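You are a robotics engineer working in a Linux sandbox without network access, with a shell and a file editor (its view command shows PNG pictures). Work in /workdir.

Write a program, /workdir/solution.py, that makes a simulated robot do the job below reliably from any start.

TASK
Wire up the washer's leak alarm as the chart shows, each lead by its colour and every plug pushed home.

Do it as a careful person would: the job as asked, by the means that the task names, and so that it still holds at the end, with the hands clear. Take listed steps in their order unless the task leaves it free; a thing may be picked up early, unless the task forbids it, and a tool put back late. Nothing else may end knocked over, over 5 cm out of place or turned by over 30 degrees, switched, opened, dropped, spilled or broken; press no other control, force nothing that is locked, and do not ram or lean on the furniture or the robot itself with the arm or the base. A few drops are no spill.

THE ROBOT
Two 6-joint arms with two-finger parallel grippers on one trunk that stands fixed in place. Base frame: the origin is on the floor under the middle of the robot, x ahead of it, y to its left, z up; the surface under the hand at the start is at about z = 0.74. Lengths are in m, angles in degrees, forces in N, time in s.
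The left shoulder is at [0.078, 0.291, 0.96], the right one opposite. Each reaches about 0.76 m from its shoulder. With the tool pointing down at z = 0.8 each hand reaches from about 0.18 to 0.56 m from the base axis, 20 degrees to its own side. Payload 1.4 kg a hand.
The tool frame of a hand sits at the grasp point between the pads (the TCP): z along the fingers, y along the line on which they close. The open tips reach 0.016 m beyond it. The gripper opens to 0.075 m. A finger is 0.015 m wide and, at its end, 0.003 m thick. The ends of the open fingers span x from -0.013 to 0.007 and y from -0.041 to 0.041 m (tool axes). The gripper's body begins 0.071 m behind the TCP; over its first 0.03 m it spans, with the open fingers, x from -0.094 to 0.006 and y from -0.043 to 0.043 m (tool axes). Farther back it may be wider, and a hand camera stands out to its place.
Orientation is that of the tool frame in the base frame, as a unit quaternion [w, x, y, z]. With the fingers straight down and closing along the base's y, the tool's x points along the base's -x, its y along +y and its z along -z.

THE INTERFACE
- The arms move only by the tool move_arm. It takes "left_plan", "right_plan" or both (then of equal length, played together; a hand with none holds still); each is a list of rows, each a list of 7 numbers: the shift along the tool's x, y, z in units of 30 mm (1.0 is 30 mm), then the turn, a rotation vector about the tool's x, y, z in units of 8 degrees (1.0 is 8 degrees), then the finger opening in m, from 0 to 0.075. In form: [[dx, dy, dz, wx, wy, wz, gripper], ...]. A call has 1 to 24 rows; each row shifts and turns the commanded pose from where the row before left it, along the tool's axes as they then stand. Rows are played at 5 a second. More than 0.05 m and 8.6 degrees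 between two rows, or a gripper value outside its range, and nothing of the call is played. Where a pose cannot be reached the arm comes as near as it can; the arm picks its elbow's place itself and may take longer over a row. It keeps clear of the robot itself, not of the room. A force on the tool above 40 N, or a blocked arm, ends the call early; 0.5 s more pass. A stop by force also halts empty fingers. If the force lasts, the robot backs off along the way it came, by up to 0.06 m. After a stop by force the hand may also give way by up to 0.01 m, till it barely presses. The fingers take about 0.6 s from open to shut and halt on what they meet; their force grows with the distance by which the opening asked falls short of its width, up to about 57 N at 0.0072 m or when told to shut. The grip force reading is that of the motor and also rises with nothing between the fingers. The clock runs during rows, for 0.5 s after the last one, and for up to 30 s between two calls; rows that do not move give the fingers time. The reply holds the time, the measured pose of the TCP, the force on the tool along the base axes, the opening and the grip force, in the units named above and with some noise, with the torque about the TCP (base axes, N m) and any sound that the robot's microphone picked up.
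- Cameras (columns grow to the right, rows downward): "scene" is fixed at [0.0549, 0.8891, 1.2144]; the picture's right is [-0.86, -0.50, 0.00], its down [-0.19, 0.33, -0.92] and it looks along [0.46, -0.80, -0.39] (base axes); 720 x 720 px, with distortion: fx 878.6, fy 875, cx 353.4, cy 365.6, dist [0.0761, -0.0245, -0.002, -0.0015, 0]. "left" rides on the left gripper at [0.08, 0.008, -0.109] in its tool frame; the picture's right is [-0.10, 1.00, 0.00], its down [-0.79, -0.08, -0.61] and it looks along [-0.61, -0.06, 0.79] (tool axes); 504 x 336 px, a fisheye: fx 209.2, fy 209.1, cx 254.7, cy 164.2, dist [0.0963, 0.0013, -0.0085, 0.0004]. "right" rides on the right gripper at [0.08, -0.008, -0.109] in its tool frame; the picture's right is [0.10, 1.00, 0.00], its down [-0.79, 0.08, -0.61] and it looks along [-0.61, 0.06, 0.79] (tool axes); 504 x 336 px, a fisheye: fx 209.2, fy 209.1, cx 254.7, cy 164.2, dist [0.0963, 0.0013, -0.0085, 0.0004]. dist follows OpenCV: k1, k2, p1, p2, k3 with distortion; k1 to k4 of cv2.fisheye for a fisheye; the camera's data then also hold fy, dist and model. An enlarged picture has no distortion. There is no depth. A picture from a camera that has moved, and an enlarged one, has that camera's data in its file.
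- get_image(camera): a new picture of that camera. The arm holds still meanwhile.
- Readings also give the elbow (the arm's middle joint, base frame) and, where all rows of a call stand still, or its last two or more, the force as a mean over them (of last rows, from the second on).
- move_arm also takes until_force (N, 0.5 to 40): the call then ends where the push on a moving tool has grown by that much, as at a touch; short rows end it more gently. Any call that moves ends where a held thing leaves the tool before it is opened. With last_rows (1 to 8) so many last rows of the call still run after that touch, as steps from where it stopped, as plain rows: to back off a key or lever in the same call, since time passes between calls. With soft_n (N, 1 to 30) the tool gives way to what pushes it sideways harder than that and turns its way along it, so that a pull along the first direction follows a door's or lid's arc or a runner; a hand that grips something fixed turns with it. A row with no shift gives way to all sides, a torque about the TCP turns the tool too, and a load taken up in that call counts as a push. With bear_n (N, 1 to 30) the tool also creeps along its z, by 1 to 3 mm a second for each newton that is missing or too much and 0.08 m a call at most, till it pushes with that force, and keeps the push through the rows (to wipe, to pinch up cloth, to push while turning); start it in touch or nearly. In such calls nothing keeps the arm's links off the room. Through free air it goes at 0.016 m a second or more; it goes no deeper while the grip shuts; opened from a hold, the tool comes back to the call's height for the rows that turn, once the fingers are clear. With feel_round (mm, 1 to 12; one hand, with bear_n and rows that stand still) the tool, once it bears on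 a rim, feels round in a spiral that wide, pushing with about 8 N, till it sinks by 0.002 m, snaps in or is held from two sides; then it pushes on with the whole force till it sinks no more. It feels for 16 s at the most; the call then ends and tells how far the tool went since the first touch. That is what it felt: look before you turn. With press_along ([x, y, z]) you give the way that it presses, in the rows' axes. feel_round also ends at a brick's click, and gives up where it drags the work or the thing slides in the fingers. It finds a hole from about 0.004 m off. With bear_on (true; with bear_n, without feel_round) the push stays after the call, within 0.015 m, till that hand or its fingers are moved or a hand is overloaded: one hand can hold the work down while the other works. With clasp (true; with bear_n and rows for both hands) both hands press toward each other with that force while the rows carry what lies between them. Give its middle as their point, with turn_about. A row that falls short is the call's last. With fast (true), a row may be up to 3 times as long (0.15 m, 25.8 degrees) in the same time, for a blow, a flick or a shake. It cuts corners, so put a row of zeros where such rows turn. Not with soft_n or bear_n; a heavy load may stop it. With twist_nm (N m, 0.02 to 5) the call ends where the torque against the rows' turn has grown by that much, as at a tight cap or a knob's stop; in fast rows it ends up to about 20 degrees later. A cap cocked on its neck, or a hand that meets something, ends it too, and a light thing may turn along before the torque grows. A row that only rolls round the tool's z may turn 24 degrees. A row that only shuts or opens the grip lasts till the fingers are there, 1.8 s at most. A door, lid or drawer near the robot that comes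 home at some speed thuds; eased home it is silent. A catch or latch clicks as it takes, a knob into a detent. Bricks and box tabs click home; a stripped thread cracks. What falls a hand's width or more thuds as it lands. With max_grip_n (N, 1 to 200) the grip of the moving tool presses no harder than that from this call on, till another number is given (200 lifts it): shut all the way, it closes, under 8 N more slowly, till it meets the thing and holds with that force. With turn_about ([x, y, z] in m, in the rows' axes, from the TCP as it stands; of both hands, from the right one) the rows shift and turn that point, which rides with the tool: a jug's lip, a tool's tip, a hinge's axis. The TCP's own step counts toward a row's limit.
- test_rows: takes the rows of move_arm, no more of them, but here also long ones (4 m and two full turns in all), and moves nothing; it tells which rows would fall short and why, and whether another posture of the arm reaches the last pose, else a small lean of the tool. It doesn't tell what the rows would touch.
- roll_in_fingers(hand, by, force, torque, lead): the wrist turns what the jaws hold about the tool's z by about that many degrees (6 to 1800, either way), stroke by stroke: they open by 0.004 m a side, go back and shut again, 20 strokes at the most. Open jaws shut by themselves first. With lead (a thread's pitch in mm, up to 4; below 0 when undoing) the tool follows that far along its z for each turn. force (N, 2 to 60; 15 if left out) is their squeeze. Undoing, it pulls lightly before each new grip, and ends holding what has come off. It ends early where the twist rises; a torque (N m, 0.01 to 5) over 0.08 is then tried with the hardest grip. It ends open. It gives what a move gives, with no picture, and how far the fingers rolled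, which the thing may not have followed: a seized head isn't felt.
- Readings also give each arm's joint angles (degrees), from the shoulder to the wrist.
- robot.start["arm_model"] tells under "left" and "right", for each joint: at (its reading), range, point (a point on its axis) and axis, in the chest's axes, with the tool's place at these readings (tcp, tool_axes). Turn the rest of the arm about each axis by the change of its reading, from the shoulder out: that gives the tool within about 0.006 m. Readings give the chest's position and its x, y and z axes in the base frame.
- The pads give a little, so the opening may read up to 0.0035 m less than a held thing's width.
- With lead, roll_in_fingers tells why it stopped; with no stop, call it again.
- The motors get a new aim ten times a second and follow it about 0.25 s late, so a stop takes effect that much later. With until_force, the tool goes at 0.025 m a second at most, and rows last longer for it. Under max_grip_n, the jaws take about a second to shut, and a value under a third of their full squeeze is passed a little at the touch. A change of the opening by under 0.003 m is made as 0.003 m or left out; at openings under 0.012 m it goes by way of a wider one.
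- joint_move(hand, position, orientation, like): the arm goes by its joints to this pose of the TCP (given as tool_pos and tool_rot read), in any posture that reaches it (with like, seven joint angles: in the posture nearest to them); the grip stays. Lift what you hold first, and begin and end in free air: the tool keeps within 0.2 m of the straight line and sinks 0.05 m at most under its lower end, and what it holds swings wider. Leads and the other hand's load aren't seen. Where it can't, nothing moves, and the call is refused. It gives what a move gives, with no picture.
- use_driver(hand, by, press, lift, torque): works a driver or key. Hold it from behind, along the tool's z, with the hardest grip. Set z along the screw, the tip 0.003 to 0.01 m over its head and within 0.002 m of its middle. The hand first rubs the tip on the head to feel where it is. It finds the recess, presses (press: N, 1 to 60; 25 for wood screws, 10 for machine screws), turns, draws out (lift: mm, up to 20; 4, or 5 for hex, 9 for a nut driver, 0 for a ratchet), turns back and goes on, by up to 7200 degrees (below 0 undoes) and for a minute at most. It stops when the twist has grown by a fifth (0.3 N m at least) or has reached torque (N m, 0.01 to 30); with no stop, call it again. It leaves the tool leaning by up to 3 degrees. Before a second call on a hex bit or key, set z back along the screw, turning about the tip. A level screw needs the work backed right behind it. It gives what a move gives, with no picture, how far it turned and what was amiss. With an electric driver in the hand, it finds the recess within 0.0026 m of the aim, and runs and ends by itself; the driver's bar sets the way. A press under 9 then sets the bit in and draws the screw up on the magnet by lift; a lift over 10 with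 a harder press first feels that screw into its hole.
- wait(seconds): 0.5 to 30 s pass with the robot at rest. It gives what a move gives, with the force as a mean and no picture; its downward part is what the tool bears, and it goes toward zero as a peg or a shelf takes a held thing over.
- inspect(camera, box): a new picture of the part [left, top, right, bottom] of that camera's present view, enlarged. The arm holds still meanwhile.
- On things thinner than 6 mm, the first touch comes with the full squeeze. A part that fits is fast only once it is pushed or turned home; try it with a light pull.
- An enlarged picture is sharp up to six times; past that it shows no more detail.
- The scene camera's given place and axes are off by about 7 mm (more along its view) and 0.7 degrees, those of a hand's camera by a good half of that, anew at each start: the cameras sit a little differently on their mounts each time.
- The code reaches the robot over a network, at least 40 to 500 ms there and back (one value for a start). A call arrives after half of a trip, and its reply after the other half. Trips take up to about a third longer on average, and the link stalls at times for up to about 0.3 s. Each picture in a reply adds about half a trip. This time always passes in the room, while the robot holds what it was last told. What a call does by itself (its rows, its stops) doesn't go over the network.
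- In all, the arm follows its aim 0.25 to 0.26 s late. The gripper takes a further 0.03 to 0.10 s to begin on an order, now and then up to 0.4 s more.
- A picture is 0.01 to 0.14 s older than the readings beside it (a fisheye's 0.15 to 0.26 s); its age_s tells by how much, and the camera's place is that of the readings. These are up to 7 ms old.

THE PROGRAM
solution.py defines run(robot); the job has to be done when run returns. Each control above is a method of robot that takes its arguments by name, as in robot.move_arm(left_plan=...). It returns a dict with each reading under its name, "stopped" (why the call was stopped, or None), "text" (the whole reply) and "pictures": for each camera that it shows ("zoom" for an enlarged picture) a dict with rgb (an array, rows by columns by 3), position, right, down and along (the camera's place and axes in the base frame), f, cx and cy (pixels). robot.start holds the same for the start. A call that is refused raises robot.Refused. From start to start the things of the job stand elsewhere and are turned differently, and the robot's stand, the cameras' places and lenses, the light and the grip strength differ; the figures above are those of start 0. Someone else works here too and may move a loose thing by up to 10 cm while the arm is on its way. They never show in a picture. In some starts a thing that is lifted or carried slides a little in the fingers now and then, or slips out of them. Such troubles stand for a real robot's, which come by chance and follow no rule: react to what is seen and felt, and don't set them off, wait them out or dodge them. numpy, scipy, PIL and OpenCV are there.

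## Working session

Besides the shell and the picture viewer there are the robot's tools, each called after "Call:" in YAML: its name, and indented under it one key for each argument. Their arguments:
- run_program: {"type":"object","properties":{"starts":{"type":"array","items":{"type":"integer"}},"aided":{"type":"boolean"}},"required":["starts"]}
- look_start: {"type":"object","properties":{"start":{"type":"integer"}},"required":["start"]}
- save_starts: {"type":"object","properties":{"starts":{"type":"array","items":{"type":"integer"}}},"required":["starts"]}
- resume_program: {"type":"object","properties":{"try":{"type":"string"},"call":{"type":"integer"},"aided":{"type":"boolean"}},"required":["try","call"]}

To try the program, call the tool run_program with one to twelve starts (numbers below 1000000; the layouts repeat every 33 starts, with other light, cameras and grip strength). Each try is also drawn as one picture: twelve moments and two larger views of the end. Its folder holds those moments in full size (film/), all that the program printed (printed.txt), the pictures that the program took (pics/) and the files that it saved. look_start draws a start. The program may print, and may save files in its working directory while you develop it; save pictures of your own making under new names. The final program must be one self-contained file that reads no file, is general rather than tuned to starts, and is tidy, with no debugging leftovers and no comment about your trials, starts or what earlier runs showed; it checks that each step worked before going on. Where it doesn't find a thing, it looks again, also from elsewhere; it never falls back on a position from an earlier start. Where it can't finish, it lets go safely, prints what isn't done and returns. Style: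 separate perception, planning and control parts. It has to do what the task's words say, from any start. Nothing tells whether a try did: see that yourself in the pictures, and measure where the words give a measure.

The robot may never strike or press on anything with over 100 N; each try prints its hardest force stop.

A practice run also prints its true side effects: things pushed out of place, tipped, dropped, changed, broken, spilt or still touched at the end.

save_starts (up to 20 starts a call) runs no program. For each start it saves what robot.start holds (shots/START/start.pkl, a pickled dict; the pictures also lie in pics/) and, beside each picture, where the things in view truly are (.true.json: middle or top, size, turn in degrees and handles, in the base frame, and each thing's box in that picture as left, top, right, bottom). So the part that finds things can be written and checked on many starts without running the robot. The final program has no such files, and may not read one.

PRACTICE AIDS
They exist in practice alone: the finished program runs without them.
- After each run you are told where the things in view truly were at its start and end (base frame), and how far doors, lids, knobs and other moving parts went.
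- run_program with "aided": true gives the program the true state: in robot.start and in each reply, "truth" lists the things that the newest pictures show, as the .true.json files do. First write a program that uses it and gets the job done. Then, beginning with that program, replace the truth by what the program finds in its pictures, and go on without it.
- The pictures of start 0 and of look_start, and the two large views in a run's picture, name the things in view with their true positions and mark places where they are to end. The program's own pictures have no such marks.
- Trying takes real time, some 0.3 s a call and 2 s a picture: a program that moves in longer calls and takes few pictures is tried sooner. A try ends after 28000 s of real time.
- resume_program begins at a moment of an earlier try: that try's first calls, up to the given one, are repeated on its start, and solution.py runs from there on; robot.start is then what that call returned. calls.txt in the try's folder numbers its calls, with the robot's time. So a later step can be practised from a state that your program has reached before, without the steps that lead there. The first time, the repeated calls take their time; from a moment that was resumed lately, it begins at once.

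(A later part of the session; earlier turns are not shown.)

```bash
cd /workdir; sed -n 298,340p src/h_job.py; cat src/d_table.py
```

```text
    # ---- plugging in

    @staticmethod
    def look_at_held(arm, hold):
        picture = arm.look((arm.pose @ hold.pose)(patch((-32, 36), (10,))))
        if not PLUG_WIDTHS[0] < arm.width < PLUG_WIDTHS[1]:
            raise Setback(f"the {hold.colour} plug is no longer properly held")
        hold.update(picture)
        return picture

    def sight_seat(self, arm, hold, socket):
        """Looks at the held plug and the board together. Returns the seat as the hand now finds it."""
        seat = self.scene.seat(socket)
        close = self.look_at_held(arm, hold)
        board = self.sight_board(arm, [arm.look(seat(SOCKET_SURROUNDINGS)), close])
        if board is None:
            raise Setback(f"the {socket} socket could not be seen")
        return self.scene.seat(socket, board)

    def feel_face(self, arm, hold, socket, seat):
        """Touches the pin lightly to the housing beside the socket, to learn how far it stands out of the fingers."""
        beside = (6 * MM * np.sign(arm.chain.shoulder[1]), 0)
        arm.reach(aiming(seat, hold, 9 * MM, beside), step=0.005)
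        steps = [(aiming(seat, hold, standoff * MM, beside), 0) for standoff in (6, 3, 0, -2)]
        steps += [(aiming(seat, hold, -4 * MM, beside), TOUCH * share) for share in (0.3, 0.7, 1, 1)]
        with suppress(Stopped):
            arm.press(steps, hold.tip, seat.R[:, 0])
        seat = self.sight_seat(arm, hold, socket)
        hold.draw_back(arm.hand.fingers.inv.p, (seat.inv @ arm.pose)(hold.tip)[0], arm.pose.R.T @ seat.R[:, 0])
        arm.reach(arm.pose.shifted(-5 * MM * seat.R[:, 0]), step=0.005, free=False)
        if setback_of(hold) < 2 * MM:
            raise Setback(f"the {hold.colour} plug sits too deep in the fingers")
        return seat

    def enter(self, arm, hold, socket):
        """Brings the pin into the socket, steering by sight. Returns the seat."""
        seat = self.scene.seat(socket)
        self.go(arm, arm.joints(aiming(seat, hold, 0.04, (0, 0.025))), holding=True)
        arm.reach(aiming(seat, hold, 0.026), aiming(seat, hold, 0.018), step=0.012, rest=2)
        seat = self.feel_face(arm, hold, socket, self.sight_seat(arm, hold, socket))
        for offset in AIM_OFFSETS:
            seat = self.line_up(arm, hold, socket, seat, offset)
# ======================================================================================
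# Perception: the leads on the table
# ======================================================================================

# A score of 0 marks a plug that is not seen itself, but is expected at the end of its cable.
Sighting = namedtuple("Sighting", "colour middle yaw score view")

# Round the middle of a lying plug: where its colour should show (weight above 0) and where not.
PLUG_PATTERN = [(1.0, patch(range(-10, 11, 4), (1, 4.5))), (-0.7, patch(range(-10, 11, 4), (10, 12))),
                (-0.45, patch((23, 26), (1, 4))), (0.45, patch(range(-32, -19, 3), (0.7,))),
                (-0.5, patch((-30, -26, -22), (7, 9)))]
# The same in space, for a close and slanting view from either end.
PLUG_SHAPE = [(1.0, np.vstack([patch(range(-11, 12, 4), (4.5,)), patch((-11, 0, 11), (2,)) + 5.5 * MM * UP,
                               patch((-11, 11), (2,)) - 5 * MM * UP])),
              (-0.7, patch(range(-12, 13, 4), (10,))),
              (-0.4, np.vstack([patch((-19, 19), (5.5,)) + height * MM * UP for height in (-6.5, 6.5)])),
              (-0.2, patch((-15, 15), (2,)) + 9.5 * MM * UP)]


def disc(radius):
    return cv2.getStructuringElement(cv2.MORPH_ELLIPSE, (2 * radius + 1,) * 2)


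def count_pieces(mask):
    return int((cv2.connectedComponentsWithStats(mask)[2][1:, cv2.CC_STAT_AREA] > 8).sum())


def hidden_parts(picture, solids):
    """A mask of what the hand itself and these solids cover in the picture."""
    mask = np.zeros(picture.rgb.shape[:2], np.uint8)
    half = picture.opening / MM / 2
    shapes = [picture.fingers((FINGER_CORNERS + [0, half, 0]) * [1, s, 1] * MM) for s in (1, -1)]
    shapes.append(Solid(picture.fingers, HAND_PARTS[0]).lattice(0.05))
    shapes += [picture.pose.inv(np.maximum(solid.lattice(0.03), [-np.inf, -np.inf, TABLE_Z])) for solid in solids]
    for points in shapes:
        points = points[points[:, 2] > 0.01]
        if len(points) > 2:
            cv2.fillConvexPoly(mask, cv2.convexHull(picture.pixels(points).round().astype(np.int32)), 1)
    return cv2.dilate(mask, np.ones((7, 7), np.uint8))


class TopView:
    """A picture of the table round a point, straightened to a view from above at one pixel per mm."""

    def __init__(self, picture, centre, half, solids):
        self.picture, self.origin = picture, centre[:2] - half
        steps = np.arange(0, 2 * half, MM)
        grid = np.stack(np.broadcast_arrays(self.origin[0] + steps[None], self.origin[1] + steps[:, None],
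                                            TABLE_Z + 6 * MM), -1)
        uv = picture.pixels(picture.pose.inv(grid))
        self.shown = (picture.inside(uv, 1) & (sample(hidden_parts(picture, solids), uv) == 0)).astype(np.float32)
        self.rgb = sample(picture.balanced, uv)
        other = (self.shown * (table_likeness(self.rgb) < 0.5)).astype(np.uint8)
        bulky = cv2.dilate(cv2.erode(other, disc(19), borderValue=0), disc(27))
        self.shown *= 1 - cv2.morphologyEx(bulky, cv2.MORPH_CLOSE, disc(30))
        self.maps = {colour: likeness(self.rgb, colour) * self.shown for colour in COLOURS}
        coloured = np.max([self.maps[colour] for colour in COLOURS if colour != "black"], 0)
        self.maps["black"] *= 1 - cv2.dilate(coloured, disc(2))  # the blurred rim of a coloured lead looks grey
        self.bare = table_likeness(self.rgb) * self.shown

    def at(self, image, points):
        uv = (points[..., :2] - self.origin) / MM
        inside = ((uv >= 0) & (uv <= len(image) - 1)).all(-1)
        return sample(image, uv.reshape(-1, uv.shape[-2], 2)).reshape(inside.shape) * inside

    def plugs(self, colour):
        """The plugs of this colour that lie in view."""
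        own = self.maps[colour]
        blobs, found = cv2.GaussianBlur(own, (0, 0), 4.5), []
        yaws = np.radians(np.arange(0, 360, 4.0))
        turns = np.array([rot(UP * yaw) for yaw in yaws])
        shifts = patch(range(-9, 10, 2), np.arange(-3, 3.1, 1.5), False)
        for _ in range(12):
            _, peak, _, place = cv2.minMaxLoc(blobs)
            if peak < 0.55:
                break
            cv2.circle(blobs, place, 13, 0.0, -1)
            spot = np.r_[self.origin + np.array(place) * MM, TABLE_Z + BODY_RADIUS * MM]
            scores = sum(weight * self.at(own, spot + (shifts[:, None] + points) @ turns.transpose(0, 2, 1)[:, None])
                         .mean(-1) for weight, points in PLUG_PATTERN)
            scores = cv2.blur(np.r_[scores[-1:], scores, scores[:1]], (1, 3))[1:-1]
            turn, shift = np.unravel_index(scores.argmax(), scores.shape)
            middle = spot + turns[turn] @ shifts[shift]
            around = middle + patch(range(-24, 25, 6), (11, 16, 21)) @ turns[turn].T
            sides = self.at(self.bare, around).reshape(-1, 2).mean(0)
            if scores.max() > 0.8 and (sides.min() > 0.25 if colour == "black" else sides.mean() > 0.3):
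                found.append(Sighting(colour, middle, yaws[turn], float(scores.max()), self))
        return distinct(found)

    def cable_near(self, colour, point, yaw):
        """The point and direction of the cable that runs closest to an expected one; None if there is none."""
        ridge = cv2.GaussianBlur(self.maps[colour], (0, 0), 1.2)
        offsets, turns = np.meshgrid(np.arange(-25, 25.1, 0.5) * MM, np.radians(np.arange(-36, 37, 3.0)))
        middles = point + offsets[..., None] * heading(yaw + np.pi / 2)
        lines = middles[:, :, None] + heading(yaw + turns)[:, :, None] * np.arange(-12, 13, 3)[:, None] * MM
        scores = self.at(ridge, lines).mean(-1) - 10 * np.abs(offsets) - 0.2 * np.abs(turns)
        best = np.unravel_index(scores.argmax(), scores.shape)
        return (middles[best], yaw + turns[best]) if scores.max() > 0.25 else None

    def clutter(self, colour, point, yaw, radius, raised):
        """How much (0 to 1) of the fingers' room round a plug or cable is taken; raised leads may hang in the air."""
        along = np.arange(-2 * radius, 8.5, 2)
        beside, over = patch(along, np.arange(radius + 3.5, 17.1, 1.5)), patch(along, (radius / 4, radius * 3 / 4))
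        frame, eye = Pose(rot(UP * yaw), point), self.picture.pose.p

        def share(room, height, colours):
            room = frame(room - [0.4 * height, 0, 0])
            room = room + (room - eye) * height / (eye[2] - point[2] - height)
            apart = np.abs(frame.inv(room)[:, 1]) > (BODY_RADIUS + 6 if height else radius + 4.5) * MM
            return sum((self.at(self.maps[each], room) * (apart | (each != colour))).mean() for each in colours)

        taken = [share(room, height, raised if height else COLOURS) * (1 - 10 * height)
                 for room in (beside, over) for height in np.array([0, 10, 20, 30]) * MM]
        return float(max(taken) + 0.1 * (1 - self.at(self.shown, frame(beside)).mean()))

    def overlaps(self):
        """Pairs of colours whose first lead crosses over the second, so that it alone is seen unbroken there."""
        masks = {colour: (self.maps[colour] > 0.5).astype(np.uint8) for colour in COLOURS}
        found = set()
        for pair in combinations(COLOURS, 2):
            touching = np.bitwise_and(*(cv2.dilate(masks[colour], disc(3)) for colour in pair))
            count, places = cv2.connectedComponents(cv2.dilate(touching, disc(6)))
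            for place in range(1, count):
                pieces = [count_pieces(masks[colour] * (places == place)) for colour in pair]
                if min(pieces) == 1 < max(pieces):
                    found.add(pair if pieces[0] == 1 else pair[::-1])
        return found

    def trace(self, colour, point, yaw, length):
        """Follows a cable from a point in the direction yaw, also across short gaps; returns points 5 mm apart."""
        ridge, points, blind = cv2.GaussianBlur(self.maps[colour], (0, 0), 1.6), [point], 0
        bends = np.linspace(-0.5, 0.5, 21)
        while len(points) * 5 * MM < length and blind < 5:
            rays = heading(yaw + bends)[:, None] * np.array([4, 7, 10, 13, 16])[:, None] * MM
            scores = self.at(ridge, points[-1] + rays) @ [0.3, 0.25, 0.2, 0.15, 0.1] - 0.3 * bends**2
            blind = blind + 1 if scores.max() < 0.2 else 0
            yaw += bends[scores.argmax()]
            points.append(points[-1] + 5 * MM * heading(yaw))
        return np.array(points[:len(points) - blind])

    def far_end(self, colour, seat):
        """Where the cable of a plug in this seat is last seen; its other plug should be there. Or None."""
        eye, hanging = self.picture.pose.p, seat([-0.065, 0, -0.004])
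        start = eye + (hanging - eye) * (eye[2] - TABLE_Z - BODY_RADIUS * MM) / (eye[2] - hanging[2])
        start = self.cable_near(colour, start, yaw_of(-seat.R[:, 0]))
        cable = self.trace(colour, *start, CABLE_LENGTH - 0.01) if start else []
        if len(cable) < 40:
            return None
        yaw = yaw_of(cable[-1] - cable[-4])
        return Sighting(colour, cable[-1] + 0.02 * heading(yaw), yaw, 0.0, self)


def cable_of(plug):
    """Points along a sighted plug's cable, as far as its view shows it."""
    return plug.view.trace(plug.colour, plug.middle - 0.02 * heading(plug.yaw), plug.yaw + np.pi, 0.23)


def best_traced(plug, sightings):
    """Of the sightings of this plug, one that also shows much of its cable."""
    same = [each for each in sightings if each.colour == plug.colour
            and np.linalg.norm(each.middle - plug.middle) < 0.025 and abs(wrap(each.yaw - plug.yaw)) < 0.5]
    return max([plug] + same, key=lambda each: min(len(cable_of(each)), 30) + 10 * each.score)


def distinct(sightings):
    """Of sightings of the same plug, the best."""
    kept = []
    for sighting in sorted(sightings, key=lambda s: -s.score):
        if all(s.colour != sighting.colour or
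               Solid(Pose(rot(UP * s.yaw), s.middle), [(-30, -8, -9), (20, 8, 9)]).distance(sighting.middle) > 0
               for s in kept):
            kept.append(sighting)
    return kept


def plug_near(picture, colour, point, yaw, solids):
    """The pose of the plug that lies about at this point and heading in a close picture; None if there is none."""
    shown = 1 - hidden_parts(picture, solids).astype(np.float32)
    own = likeness(picture.balanced, colour) * shown
    shifts = patch(np.arange(-30, 31, 2), np.arange(-30, 31, 1.5), False) @ rot(UP * yaw).T
    middles, turns = np.r_[point[:2], TABLE_Z + BODY_RADIUS * MM] + shifts, np.radians(np.arange(-40, 41, 5))
    scores = -6 * np.linalg.norm(shifts, axis=1) - 0.15 * np.abs(turns)[:, None]
    for (k, turn), (weight, points) in product(enumerate(turns), PLUG_SHAPE):
        uv = picture.pixels(picture.pose.inv(middles[:, None] + points @ rot(UP * (yaw + turn)).T))
        inside = picture.inside(uv)
        seen = np.maximum((sample(shown, uv) * inside).sum(1), 0.7 * len(points))
        scores[k] += weight * (sample(own, uv) * inside).sum(1) / seen
    turn, place = np.unravel_index(scores.argmax(), scores.shape)
    if scores.max() < 0.35:
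        return None
    guess = Pose(rot(UP * (yaw + turns[turn])), middles[place]) @ Pose(p=[BODY_LENGTH / 2 * MM, 0, 0])
    return measure_plug(picture, colour, guess)


def measure_plug(picture, colour, guess):
    """The pose (base frame) of a plug that lies about level; its size tells its height if all of it is seen."""
    for height_doubt, least in ((2.5 * MM, 0.8), (0.8 * MM, 0.45)):
        def prior(plug):
            plug = picture.pose @ plug
            return [(plug([-BODY_LENGTH / 2 * MM, 0, 0])[2] - guess.p[2]) / height_doubt, plug.R[2, 0] / 0.07]

        fit = fit_plug(picture, colour, picture.pose.inv @ guess, prior)
        if fit.seen > least:
            return picture.pose @ fit.pose
    return guess


def measure_gap(picture, colour, seat):
    """How far a plug stands out of its socket (seat: its pose at home, in the camera); endless if there is none."""
    def prior(plug):
        plug = seat.inv @ plug
        return np.r_[plug([4 * MM, 0, 0])[1:] / (0.4 * MM), plug.R[1:, 0] / 0.04]

    fits = [fit_plug(picture, colour, seat @ Pose(p=[-gap, 0, 0]), prior, reaches=(2.5, 1.0, 0.6))
            for gap in np.arange(0, PIN_LENGTH[colour], 4.0) * MM]
    best = max(fits, key=lambda fit: fit.seen + fit.rear)
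    body = sample(picture.balanced, picture.pixels(best.pose(patch(range(-24, -11, 3), (1, 4))))[None])
    if likeness(body, colour).mean() < 0.5 or best.seen < 0.25:
        return np.inf
    return float(-(seat.inv @ best.pose).p[0])
```

View /workdir/view/a.png

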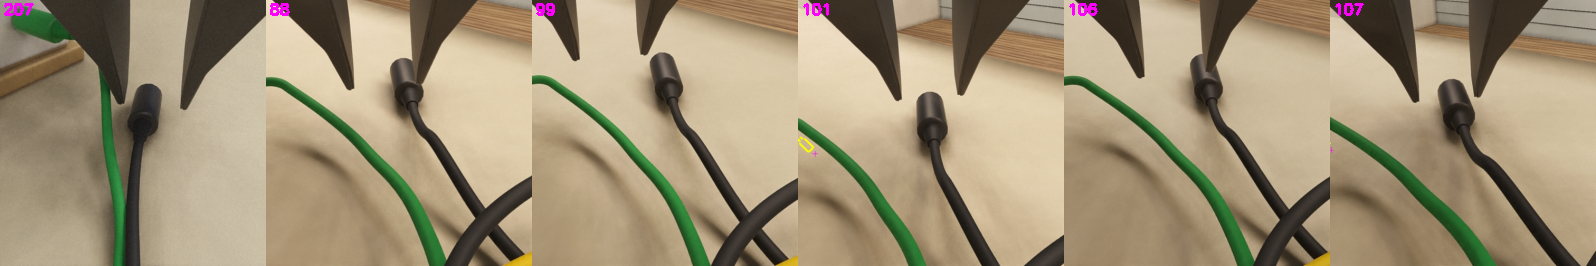

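```bash
cd /workdir; cat dev/ed.py; cat dev/t45.py; python dev/t45.py '048*' 2>&1 | tail -20
```

```text
def sub(path,old,new,count=1):
    s=open(path).read(); assert old in s,(path,old[:60]); open(path,'w').write(s.replace(old,new,count))
def between(path,a,b,new):
    s=open(path).read(); i=s.index(a); j=s.index(b,i) if b else len(s); open(path,'w').write(s[:i]+new+s[j:])
import sys; RUNS=sys.argv[1:]
exec(open('/workdir/dev/lib.py').read())
src=open('/workdir/src/d_table.py').read(); i=src.index('def plug_near'); j=src.index('def measure_plug')
exec(src[i:j].replace('    if scores.max() < 0.35:\n        return None\n','').replace('return measure_plug(picture, colour, guess)','return measure_plug(picture, colour, guess),guess,scores.max()'))
import re
rows=[]; bad=[]
for d in sorted(sum((glob.glob(f'/workdir/runs/{r}') for r in RUNS),[])):
    R=Run(d.split('/')[-1])
    acts=[(int(m[1]),m[2],float(m[3]),float(m[4])) for l in open(d+'/log.txt') if (m:=re.match(r'\[(\d+) p\d+\] (?:connect|shift) ===== (\w+).*?yaw (\S+) tilt \S+ behind (\S+)',l))]
    old={n:r for n,a,r in R.calls('measure_plug')}
    for n,a,_ in R.calls('__init__'):
        if a[3]>.1: continue
        c,col,yaw,behind=[x for x in acts if x[0]<a[1].call][-1]
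        if behind: continue
        yaw=np.radians(yaw)
        if n in old and abs(wrap(yaw_of(old[n].R[:,0])-yaw))>2: yaw+=np.pi
        t=time.time(); P,g,s=plug_near(a[1],col,a[2],yaw,a[4]); t=time.time()-t
        mid=lambda P:P([-.0135,0,0])
        if n in old:
            dd=old[n].R.T@(mid(P)-mid(old[n]))/MM; dy=np.degrees(wrap(yaw_of(P.R[:,0])-yaw_of(old[n].R[:,0])))
            rows.append((*dd[:2],dy,s,t,P is g))
            if abs(dd[0])>3 or abs(dd[1])>1.5 or abs(dy)>5 or s<.5: print(d[-11:],n,col,dd.round(1),round(dy),round(s,2),P is g); bad.append((a[1],P,old[n],n))
        else: print(d[-11:],n,col,'OLD NONE',round(s,2),P is g); bad.append((a[1],P,None,n))
rows=np.array(rows); print(len(rows),np.percentile(np.abs(rows),[5,50,95],axis=0).round(2))
ims=[]
for pic,P,O,n in bad[:18]:
    im=draw_plug(pic,P,k=1)
    if O is not None: im=draw_plug(pic,O,im,(255,0,255),k=1)
    ims.append(im[::-1,::-1].copy())
if ims: grid(ims,'view/a.png',6,266,266,[b[3] for b in bad])
048_start28 88 black OLD NONE 0.5 True
048_start28 99 black [-11.9  -0.5   0.8] -13 0.48 True
048_start28 101 black OLD NONE 0.62 False
048_start28 106 black [8.6 3.1 0. ] 9 0.55 True
048_start28 107 black OLD NONE 0.63 False
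5 [[ 0.    0.    0.    0.5   0.09  0.  ]
 [ 0.17  0.    0.01  0.6   0.09  0.  ]
 [11.25  2.57 11.9   0.7   0.21  1.  ]]
```

```bash
cd /workdir; cat src/f_plan.py
```

```text
# ======================================================================================
# Planning: where to look, what to take and which way to go
# ======================================================================================

OPEN = 0.024  # the fingers' opening round a plug
HOVER = 0.045
GRIP_TILTS = np.radians([30, 36])
GRIP_SETBACK = 12.0 * MM  # of the fingertips from a plug's middle, so that the fingers stay off the housings
HARDEST_PUSH = 25.0
EASY_STRETCH = 0.47
PLUG_WIDTHS = (0.0108, 0.0141)  # what the opening reads with a plug in the fingers
CABLE_WIDTHS = (0.0005, 0.0048)
SOCKET_SURROUNDINGS = np.array([(0, y, z) for y in (-0.12, 0.12) for z in (-0.02, 0.04)])

# Where to pinch a lead: a point, the direction towards the plug's pin, and how far behind the plug's middle it is.
Handle = namedtuple("Handle", "point yaw behind")
Grasp = namedtuple("Grasp", "hand handle yaw tilt")


def hand_points(opening, holding):
    """Points of the hand (finger frame) that must keep clear of things."""
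    levels = FINGER_CORNERS.reshape(-1, 4, 3) + [0, opening / MM / 2, 0]
    finger = np.linspace(levels[:-1], levels[1:], 4).reshape(-1, 3) * MM
    parts = [finger, finger * [1, -1, 1]] + [Solid(Pose(), part).lattice(0.025) for part in HAND_PARTS]
    if holding:
        parts.append(held_pose(-2.5 * MM, 15.5 * MM, GRIP_TILTS[0])(patch(range(-30, 15, 11), (5,))))
    return np.vstack(parts)


EMPTY_HAND, FULL_HAND = hand_points(OPEN, False), hand_points(2 * BODY_RADIUS * MM, True)


def pinch_pose(point, yaw, tilt, setback=GRIP_SETBACK):
    """The fingers astride a point, their lowest corner a plug's radius below it and set back from it."""
    axes = tool_axes(yaw, tilt)
    return Pose(axes, point - setback * heading(yaw) - BODY_RADIUS * MM * UP - axes @ FINGER_TIP)


def grasp_pose(grasp):
    return pinch_pose(grasp.handle.point, grasp.yaw, grasp.tilt, 2 * MM if grasp.handle.behind else GRIP_SETBACK)


def lying_hold(fingers, middle):
    """The pose, between fingers that stand on the table, of a plug that lies with its middle about there."""
    x, _, z = fingers.inv([*middle[:2], fingers(FINGER_TIP)[2] + BODY_RADIUS * MM])
    return held_pose(x, z, np.arcsin(-fingers.R[2, 0]))


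def setback_of(hold):
    """How far the fingertips are behind the middle of a held plug."""
    return -(hold.pose.inv(FINGER_TIP)[0] + BODY_LENGTH / 2 * MM)


def aiming(seat, hold, standoff, offset=(0, 0)):
    """The fingers' pose that puts a held plug's tip this far in front of a socket, and so much to its left and up."""
    return seat @ Pose(p=[-standoff - PIN_LENGTH[hold.colour] * MM, *offset]) @ hold.pose.inv


def stretch(hand, points, yaws, tilt):
    """Roughly how far the wrist is from the shoulder in many grasps at once; endless where the arm cannot be so."""
    wrist = points - (0.22 * np.sin(tilt) - 0.02) * heading(yaws) + (0.22 * np.cos(tilt) + 0.03) * UP
    away = wrist - hand.chain.points[1]
    distance = np.linalg.norm(away, axis=-1)
    possible = (distance > 0.17) & (distance < 0.525) & (np.abs(wrap(yaws - yaw_of(away))) < np.radians(85))
    return np.where(possible, distance, np.inf)


class Scene:
    """What is known of the work place."""

    def __init__(self, calibration):
        self.calibration, self.hands = calibration, calibration.hands
        self.chart, self.wiring = None, {}
        self.plugged = {}  # for each socket with a plug in it: whether that is known to be home
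        self.views = []  # of the table, the newest first
        self.overlaps = set()  # pairs of colours whose first lead was seen on top of the second
        self.snags = []  # points at which taking a lead went wrong or did not help
        self.missed_places = []  # to which a plug was brought in vain

    @property
    def board(self):
        return self.calibration.board

    def seat(self, socket, board=None):
        """The pose of a plug that is home in this socket."""
        return (board or self.board) @ Pose(p=[0, SOCKETS[socket].y * MM, 0])

    def sockets(self, colour, filled=False):
        return [socket for socket in self.wiring[colour] if (socket in self.plugged) == filled]

    def span(self, colour):
        """Where along the board a lead's two sockets are."""
        return np.sort([SOCKETS[socket].y for socket in self.wiring[colour]]) * MM

    def pens(self, other, colour, points):
        """Whether the other lead, once plugged in, fences in these points, and this one is too short to hook round it."""
        (low, high), (x, y, _) = self.span(other), self.board.inv(points).T
        apart = abs((low + high) / 2 - self.span(colour).mean()) > 0.78 * CABLE_LENGTH
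        return apart & (y > low - 0.01) & (y < high + 0.01) & (x > -0.15)

    def penned(self, colour, points):
        return sum(self.pens(other, colour, points) for other in self.wiring if not self.sockets(other))

    def behind_board(self, point):
        x, y, _ = self.board.inv(point) / MM
        (_, right, _), (back, left, _) = BOARD_PARTS[0]
        return x > back and right - 10 < y < left + 10

    def solids(self):
        board = self.board
        solids = [Solid(board, part) for part in BOARD_PARTS]
        solids += [Solid(self.seat(socket, board), [(-40, -7, -7), (0, 7, 7)]) for socket in self.plugged]
        return solids + ([Solid(self.chart, CHART_SOLID)] if self.chart else [])

    def clearance(self, poses, body=EMPTY_HAND):
        points = np.vstack([pose(body) for pose in poses])
        return min(solid.distance(points).min() for solid in self.solids())

    def bareness(self, points):
        """How bare the table was at these points when they were last seen (0 where never)."""
        bare = np.zeros(points.shape[:-1])
        for view in self.views[::-1]:
            bare = np.where(view.at(view.shown, points) > 0.99, view.at(view.bare, points), bare)
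        return bare

    def clutter(self, view, colour, handle):
        raised = [each for each in self.wiring if self.sockets(each, True)]
        return view.clutter(colour, handle.point, handle.yaw, 3.0 if handle.behind else BODY_RADIUS, raised)

    def trouble(self, plug, handle):
        """How ill-suited a place on a plug's lead is for the fingers."""
        snags = sum(np.linalg.norm(point - handle.point) < 0.025 for point in self.snags)
        return self.clutter(plug.view, plug.colour, handle) + 0.04 * snags + 0.15 * self.penned(plug.colour, handle.point)

    def viewpoints(self, point, distances, elevations, yaw=0.0, hands=None):
        """Hands and joint readings that show a point below the fingers, the best first."""
        hands = hands or sorted(self.hands, key=lambda hand: np.linalg.norm(hand.chain.shoulder - point))
        for elevation in np.radians(elevations):
            for hand in hands:
                for distance in distances:
                    axes = tool_axes(yaw, np.radians(77) - elevation)
                    eye = point - distance * (np.cos(elevation) * heading(yaw) - np.sin(elevation) * UP)
                    pose = Pose(axes, eye - axes @ hand.fingers.inv.p)
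                    q = hand.posture(pose, 0.1, 48) if eye[0] > 0.16 else None
                    if q is not None and self.clearance([pose]) > 0.025:
                        yield hand, q

    def route(self, hand, q_from, q_to, holding=False):
        """Joint readings to pass through on a free way; a held lead stays low and goes round the board."""
        start, goal, board = hand.pose(q_from), hand.pose(q_to), self.board
        body = FULL_HAND if holding else EMPTY_HAND
        needed = min(0.025, self.clearance([start, goal], body) - 2 * MM)
        a, b = board.inv([start.p, goal.p])
        ways = [[]]
        if holding:
            side = max(a[1], 0.36) if a[1] > 0 else min(a[1], -0.435)
            if a[0] > -0.05:
                ways = [board([(min(b[0], -0.1), a[1], a[2])])] + ways
            ways += [board([(a[0] + dx, side, a[2] + dz), (min(b[0], -0.1), side, a[2] + dz)])
                     for dz in (0, 0.03, 0.06) for dx in (0, -0.05)]
        ways += [[(p[0] - back, p[1], max(p[2], TABLE_Z + height)) for p in (start.p, goal.p)]
                 for height in (0.11, 0.16, 0.22) for back in (0, 0.05, 0.1)]
        for way in ways:
            lengths = np.cumsum(np.linalg.norm(np.diff([start.p, *way, goal.p], axis=0), axis=1)) + 1e-9
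            blends = [q_from + share * (q_to - q_from) for share in lengths[:-1] / lengths[-1]]
            stops = [hand.solve(Pose(hand.pose(q).R, p), q) for q, p in zip(blends, way)] + [q_to]
            if any(q is None for q in stops):
                continue
            poses = [hand.pose(q) for pair in zip([q_from] + stops, stops) for q in hand.line(*pair, 0.02)]
            if self.clearance(poses, body) >= needed:
                return stops
        return None

    def can_grasp(self, grasp):
        pose = grasp_pose(grasp)
        for each in (pose.shifted(HOVER * UP), pose.shifted(0.008 * (heading(grasp.yaw) - UP)), pose):
            q = grasp.hand.posture(each, 0.12, 27)
            if q is None:
                return False
        way = [pose.shifted(share * HOVER * UP) for share in (0, 0.5, 1)]
        return grasp.hand.trunk_gap(q) > 7 * MM and self.clearance(way) > 5 * MM

    def can_push(self, hand, socket, tilt):
        seat = self.seat(socket)
        middle = seat([-BODY_LENGTH / 2 * MM, 0, 0])
        q = hand.posture(pinch_pose(middle, yaw_of(seat.R[:, 0]), tilt), 0.3, 55)
        return q is not None and hand.chain.allows(q + hand.strain(q, middle, HARDEST_PUSH * seat.R[:, 0]), 0.1)

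    def crossing(self, plug, plugs, socket):
        """How much a lead's ends would have to cross each other if this plug went first, and to this socket."""
        others = [other for other in self.sockets(plug.colour) if other != socket]
        if not others:
            return 0.0
        mate = next((other for other in plugs if other is not plug), plug)
        own, mate = self.board.inv([plug.middle, mate.middle])[:, 1]
        here, there = SOCKETS[socket].y * MM, SOCKETS[others[0]].y * MM
        return 0.7 * ramp((here - mate) * np.sign(there - here), -0.02, 0.08) + 0.3 * ((mate - own) * (mate - here) < 0)

    def plan_connection(self, plugs, most_trouble):
        """The best way to take one of these plugs to a socket: a grasp and the socket; or None."""
        options = []
        for plug in plugs:
            handle = body_of(plug)
            trouble = self.trouble(plug, handle)
            for socket in self.sockets(plug.colour) if trouble <= most_trouble and plug.score else ():
                place = self.seat(socket).p
                cost = 3 * trouble + self.crossing(plug, plugs, socket) + np.linalg.norm(place - plug.middle)
                options += [(cost + 2 * (tilt - GRIP_TILTS[0]) + abs(place[1] - hand.chain.shoulder[1]),
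                             Grasp(hand, handle, plug.yaw, tilt), socket)
                            for hand in self.hands for tilt in GRIP_TILTS]
        for _, grasp, socket in sorted(options, key=lambda option: option[0]):
            if self.can_grasp(grasp) and self.can_push(grasp.hand, socket, grasp.tilt):
                return grasp, socket
        return None

    def slack(self, colour, points, behind=0.0):
        """Whether a lead's other end, if plugged in, lets a handle go to these points without a tug."""
        distances = [np.linalg.norm(points - self.seat(socket)([-0.05, 0, 0]), axis=1)
                     for socket in self.sockets(colour, True)]
        return np.max([np.zeros(len(points))] + distances, 0) < max(CABLE_LENGTH - behind - 0.1, 0.01)

    def on_table(self, points, margin=0.0):
        """Whether these points are within the part of the table that is used for laying leads down."""
        y = self.board.inv(points)[:, 1]
        return (points[:, 0] > 0.31 - margin / 3) & (y > -0.501 - margin) & (y < 0.461 + margin)

    def resting_places(self, colour):
        """Points on the table to which a plug of this colour can be brought."""
        places = self.board(np.array([(x, y, -SOCKET_HEIGHT + BODY_RADIUS) for x in range(-220, 121, 20)
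                                      for y in range(-500, 501, 20) if x < -75 or not -430 < y < 350]) * MM)
        return places[self.on_table(places) & self.slack(colour, places)]

    def plan_shift(self, plugs):
        """How to bring one of these plugs to a better place: a grasp, where it ends, and that place; or None."""
        options, possible = [option for plug in plugs for option in self.shifts_of(plug, plugs)], {}
        for _, grasp, end, turn, place in sorted(options, key=lambda option: option[0]):
            if id(grasp) not in possible:
                possible[id(grasp)] = self.can_grasp(grasp)
            final = grasp._replace(handle=grasp.handle._replace(point=end), yaw=grasp.yaw + turn)
            if possible[id(grasp)] and self.can_grasp(final):
                return grasp, final, place
        return None

    def shifts_of(self, plug, plugs):
        """Promising moves of a plug: their cost, the grasp, where that ends and how turned, and the plug's place."""
        places = self.resting_places(plug.colour)
        places = places[np.linalg.norm(places - plug.middle, axis=1) > 0.035]
        goals = [(hand, self.seat(socket).p) for hand, socket in product(self.hands, self.sockets(plug.colour))
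                 if self.can_push(hand, socket, GRIP_TILTS[0])]
        crowding = 1 - self.bareness(places[:, None] + patch(range(-30, 31, 5), range(3, 39, 5))).mean(1)
        in_vain = sum(np.linalg.norm(places - place, axis=1) < 0.04 for place in self.missed_places)
        drawback = (8 * crowding + 0.3 * in_vain + self.penned(plug.colour, places)
                    + 0.3 * awkwardness(places, plug.yaw, self.hands, goals) - 5 * self.behind_board(plug.middle))
        for handle in handles_of(plug, plugs):
            base = drawback + 8 * self.trouble(plug, handle) + 1.5 * handle.behind
            grasps = list(self.grasps_of(handle))
            for ends, turns, yaws in outcomes(handle, plug, places):
                cost = (base + 1.5 * np.linalg.norm(ends - handle.point, axis=1) + 0.05 * np.abs(turns)
                        + 0.15 * np.abs(wrap(yaws)) + awkwardness(places, yaws, self.hands, goals))
                allowed = self.on_table(ends, 0.03) & self.slack(plug.colour, ends, handle.behind)
                for grasp, effort in grasps:
                    easy = stretch(grasp.hand, ends, grasp.yaw + turns, grasp.tilt) < EASY_STRETCH
                    ranked = np.argsort(np.where(allowed & easy, cost, np.inf))[:np.sum(allowed & easy)]
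                    for k in ranked[:25:4]:
                        yield cost[k] + effort, grasp, ends[k], turns[k], places[k]

    def grasps_of(self, handle):
        """Ways to pinch a handle, each with what it costs. A cable may also run slantwise between the fingers."""
        slants = (0.0, -0.35, 0.35, -0.7, 0.7) if handle.behind else (0.0,)
        for hand, slant, about, tilt in product(self.hands, slants, (0.0, np.pi), np.radians([15, 30, 37])):
            yaw = handle.yaw + slant + about
            needed = stretch(hand, handle.point, yaw, tilt)
            if needed < np.inf:
                effort = 0.7 * abs(slant) + 0.03 * about + 0.3 * tilt + 25 * max(needed - EASY_STRETCH, 0)
                yield Grasp(hand, handle, yaw, tilt), effort


def awkwardness(places, yaws, hands, goals):
    """How far plugs at these places are from being easily taken, by one of the goals' hands, to its socket."""
    beyond = {hand: stretch(hand, places, yaws, GRIP_TILTS[0]) > 0.48 for hand in hands}
    ways = [np.linalg.norm(places - goal, axis=1) + 0.8 * beyond[hand] for hand, goal in goals]
    return np.min(ways + [np.full(len(places), 9.0)], 0) + 0.8 * np.all(list(beyond.values()), 0)


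def body_of(plug):
    return Handle(plug.middle, plug.yaw, 0.0)


def cable_handles(plug):
    cable = cable_of(plug)
    return [Handle(cable[k], yaw_of(cable[k - 2] - cable[k + 2]), 0.02 + 5 * MM * k)
            for k in range(4, len(cable) - 2, 2)]


def handles_of(plug, plugs):
    """The places where this plug's lead may be pinched, also those that are only found from its other end."""
    handles = [body_of(plug)] * bool(plug.score) + cable_handles(plug)
    farther = [Handle(point, yaw + np.pi, CABLE_LENGTH + 0.04 - behind)
               for mate in plugs if mate is not plug for point, yaw, behind in cable_handles(mate)]
    known = max([handle.behind for handle in handles], default=0.0)
    return handles + [handle for handle in farther if known < handle.behind < 0.26]


def outcomes(handle, plug, places):
    """Ways to bring a plug to each of these places: where the handle goes, its turn, and the plug's heading there.

    A plug follows a handle close behind it rigidly, and trails after one that is farther off.
    """
    if handle.behind < 0.065:
        for turn in np.radians(np.arange(-60, 61, 30) if handle.behind else np.arange(-150, 151, 30)):
            turns = np.full(len(places), turn)
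            yield places + rot(UP * turn) @ (handle.point - plug.middle), turns, plug.yaw + turns
    else:
        trailing = yaw_of(plug.middle - places)
        pulled = np.linalg.norm(places - plug.middle, axis=1)
        yaws = trailing + wrap(plug.yaw - trailing) * np.exp(-pulled / 0.08)
        yield places - handle.behind * heading(trailing), np.clip(wrap(trailing - handle.yaw), -1.2, 1.2), yaws
```

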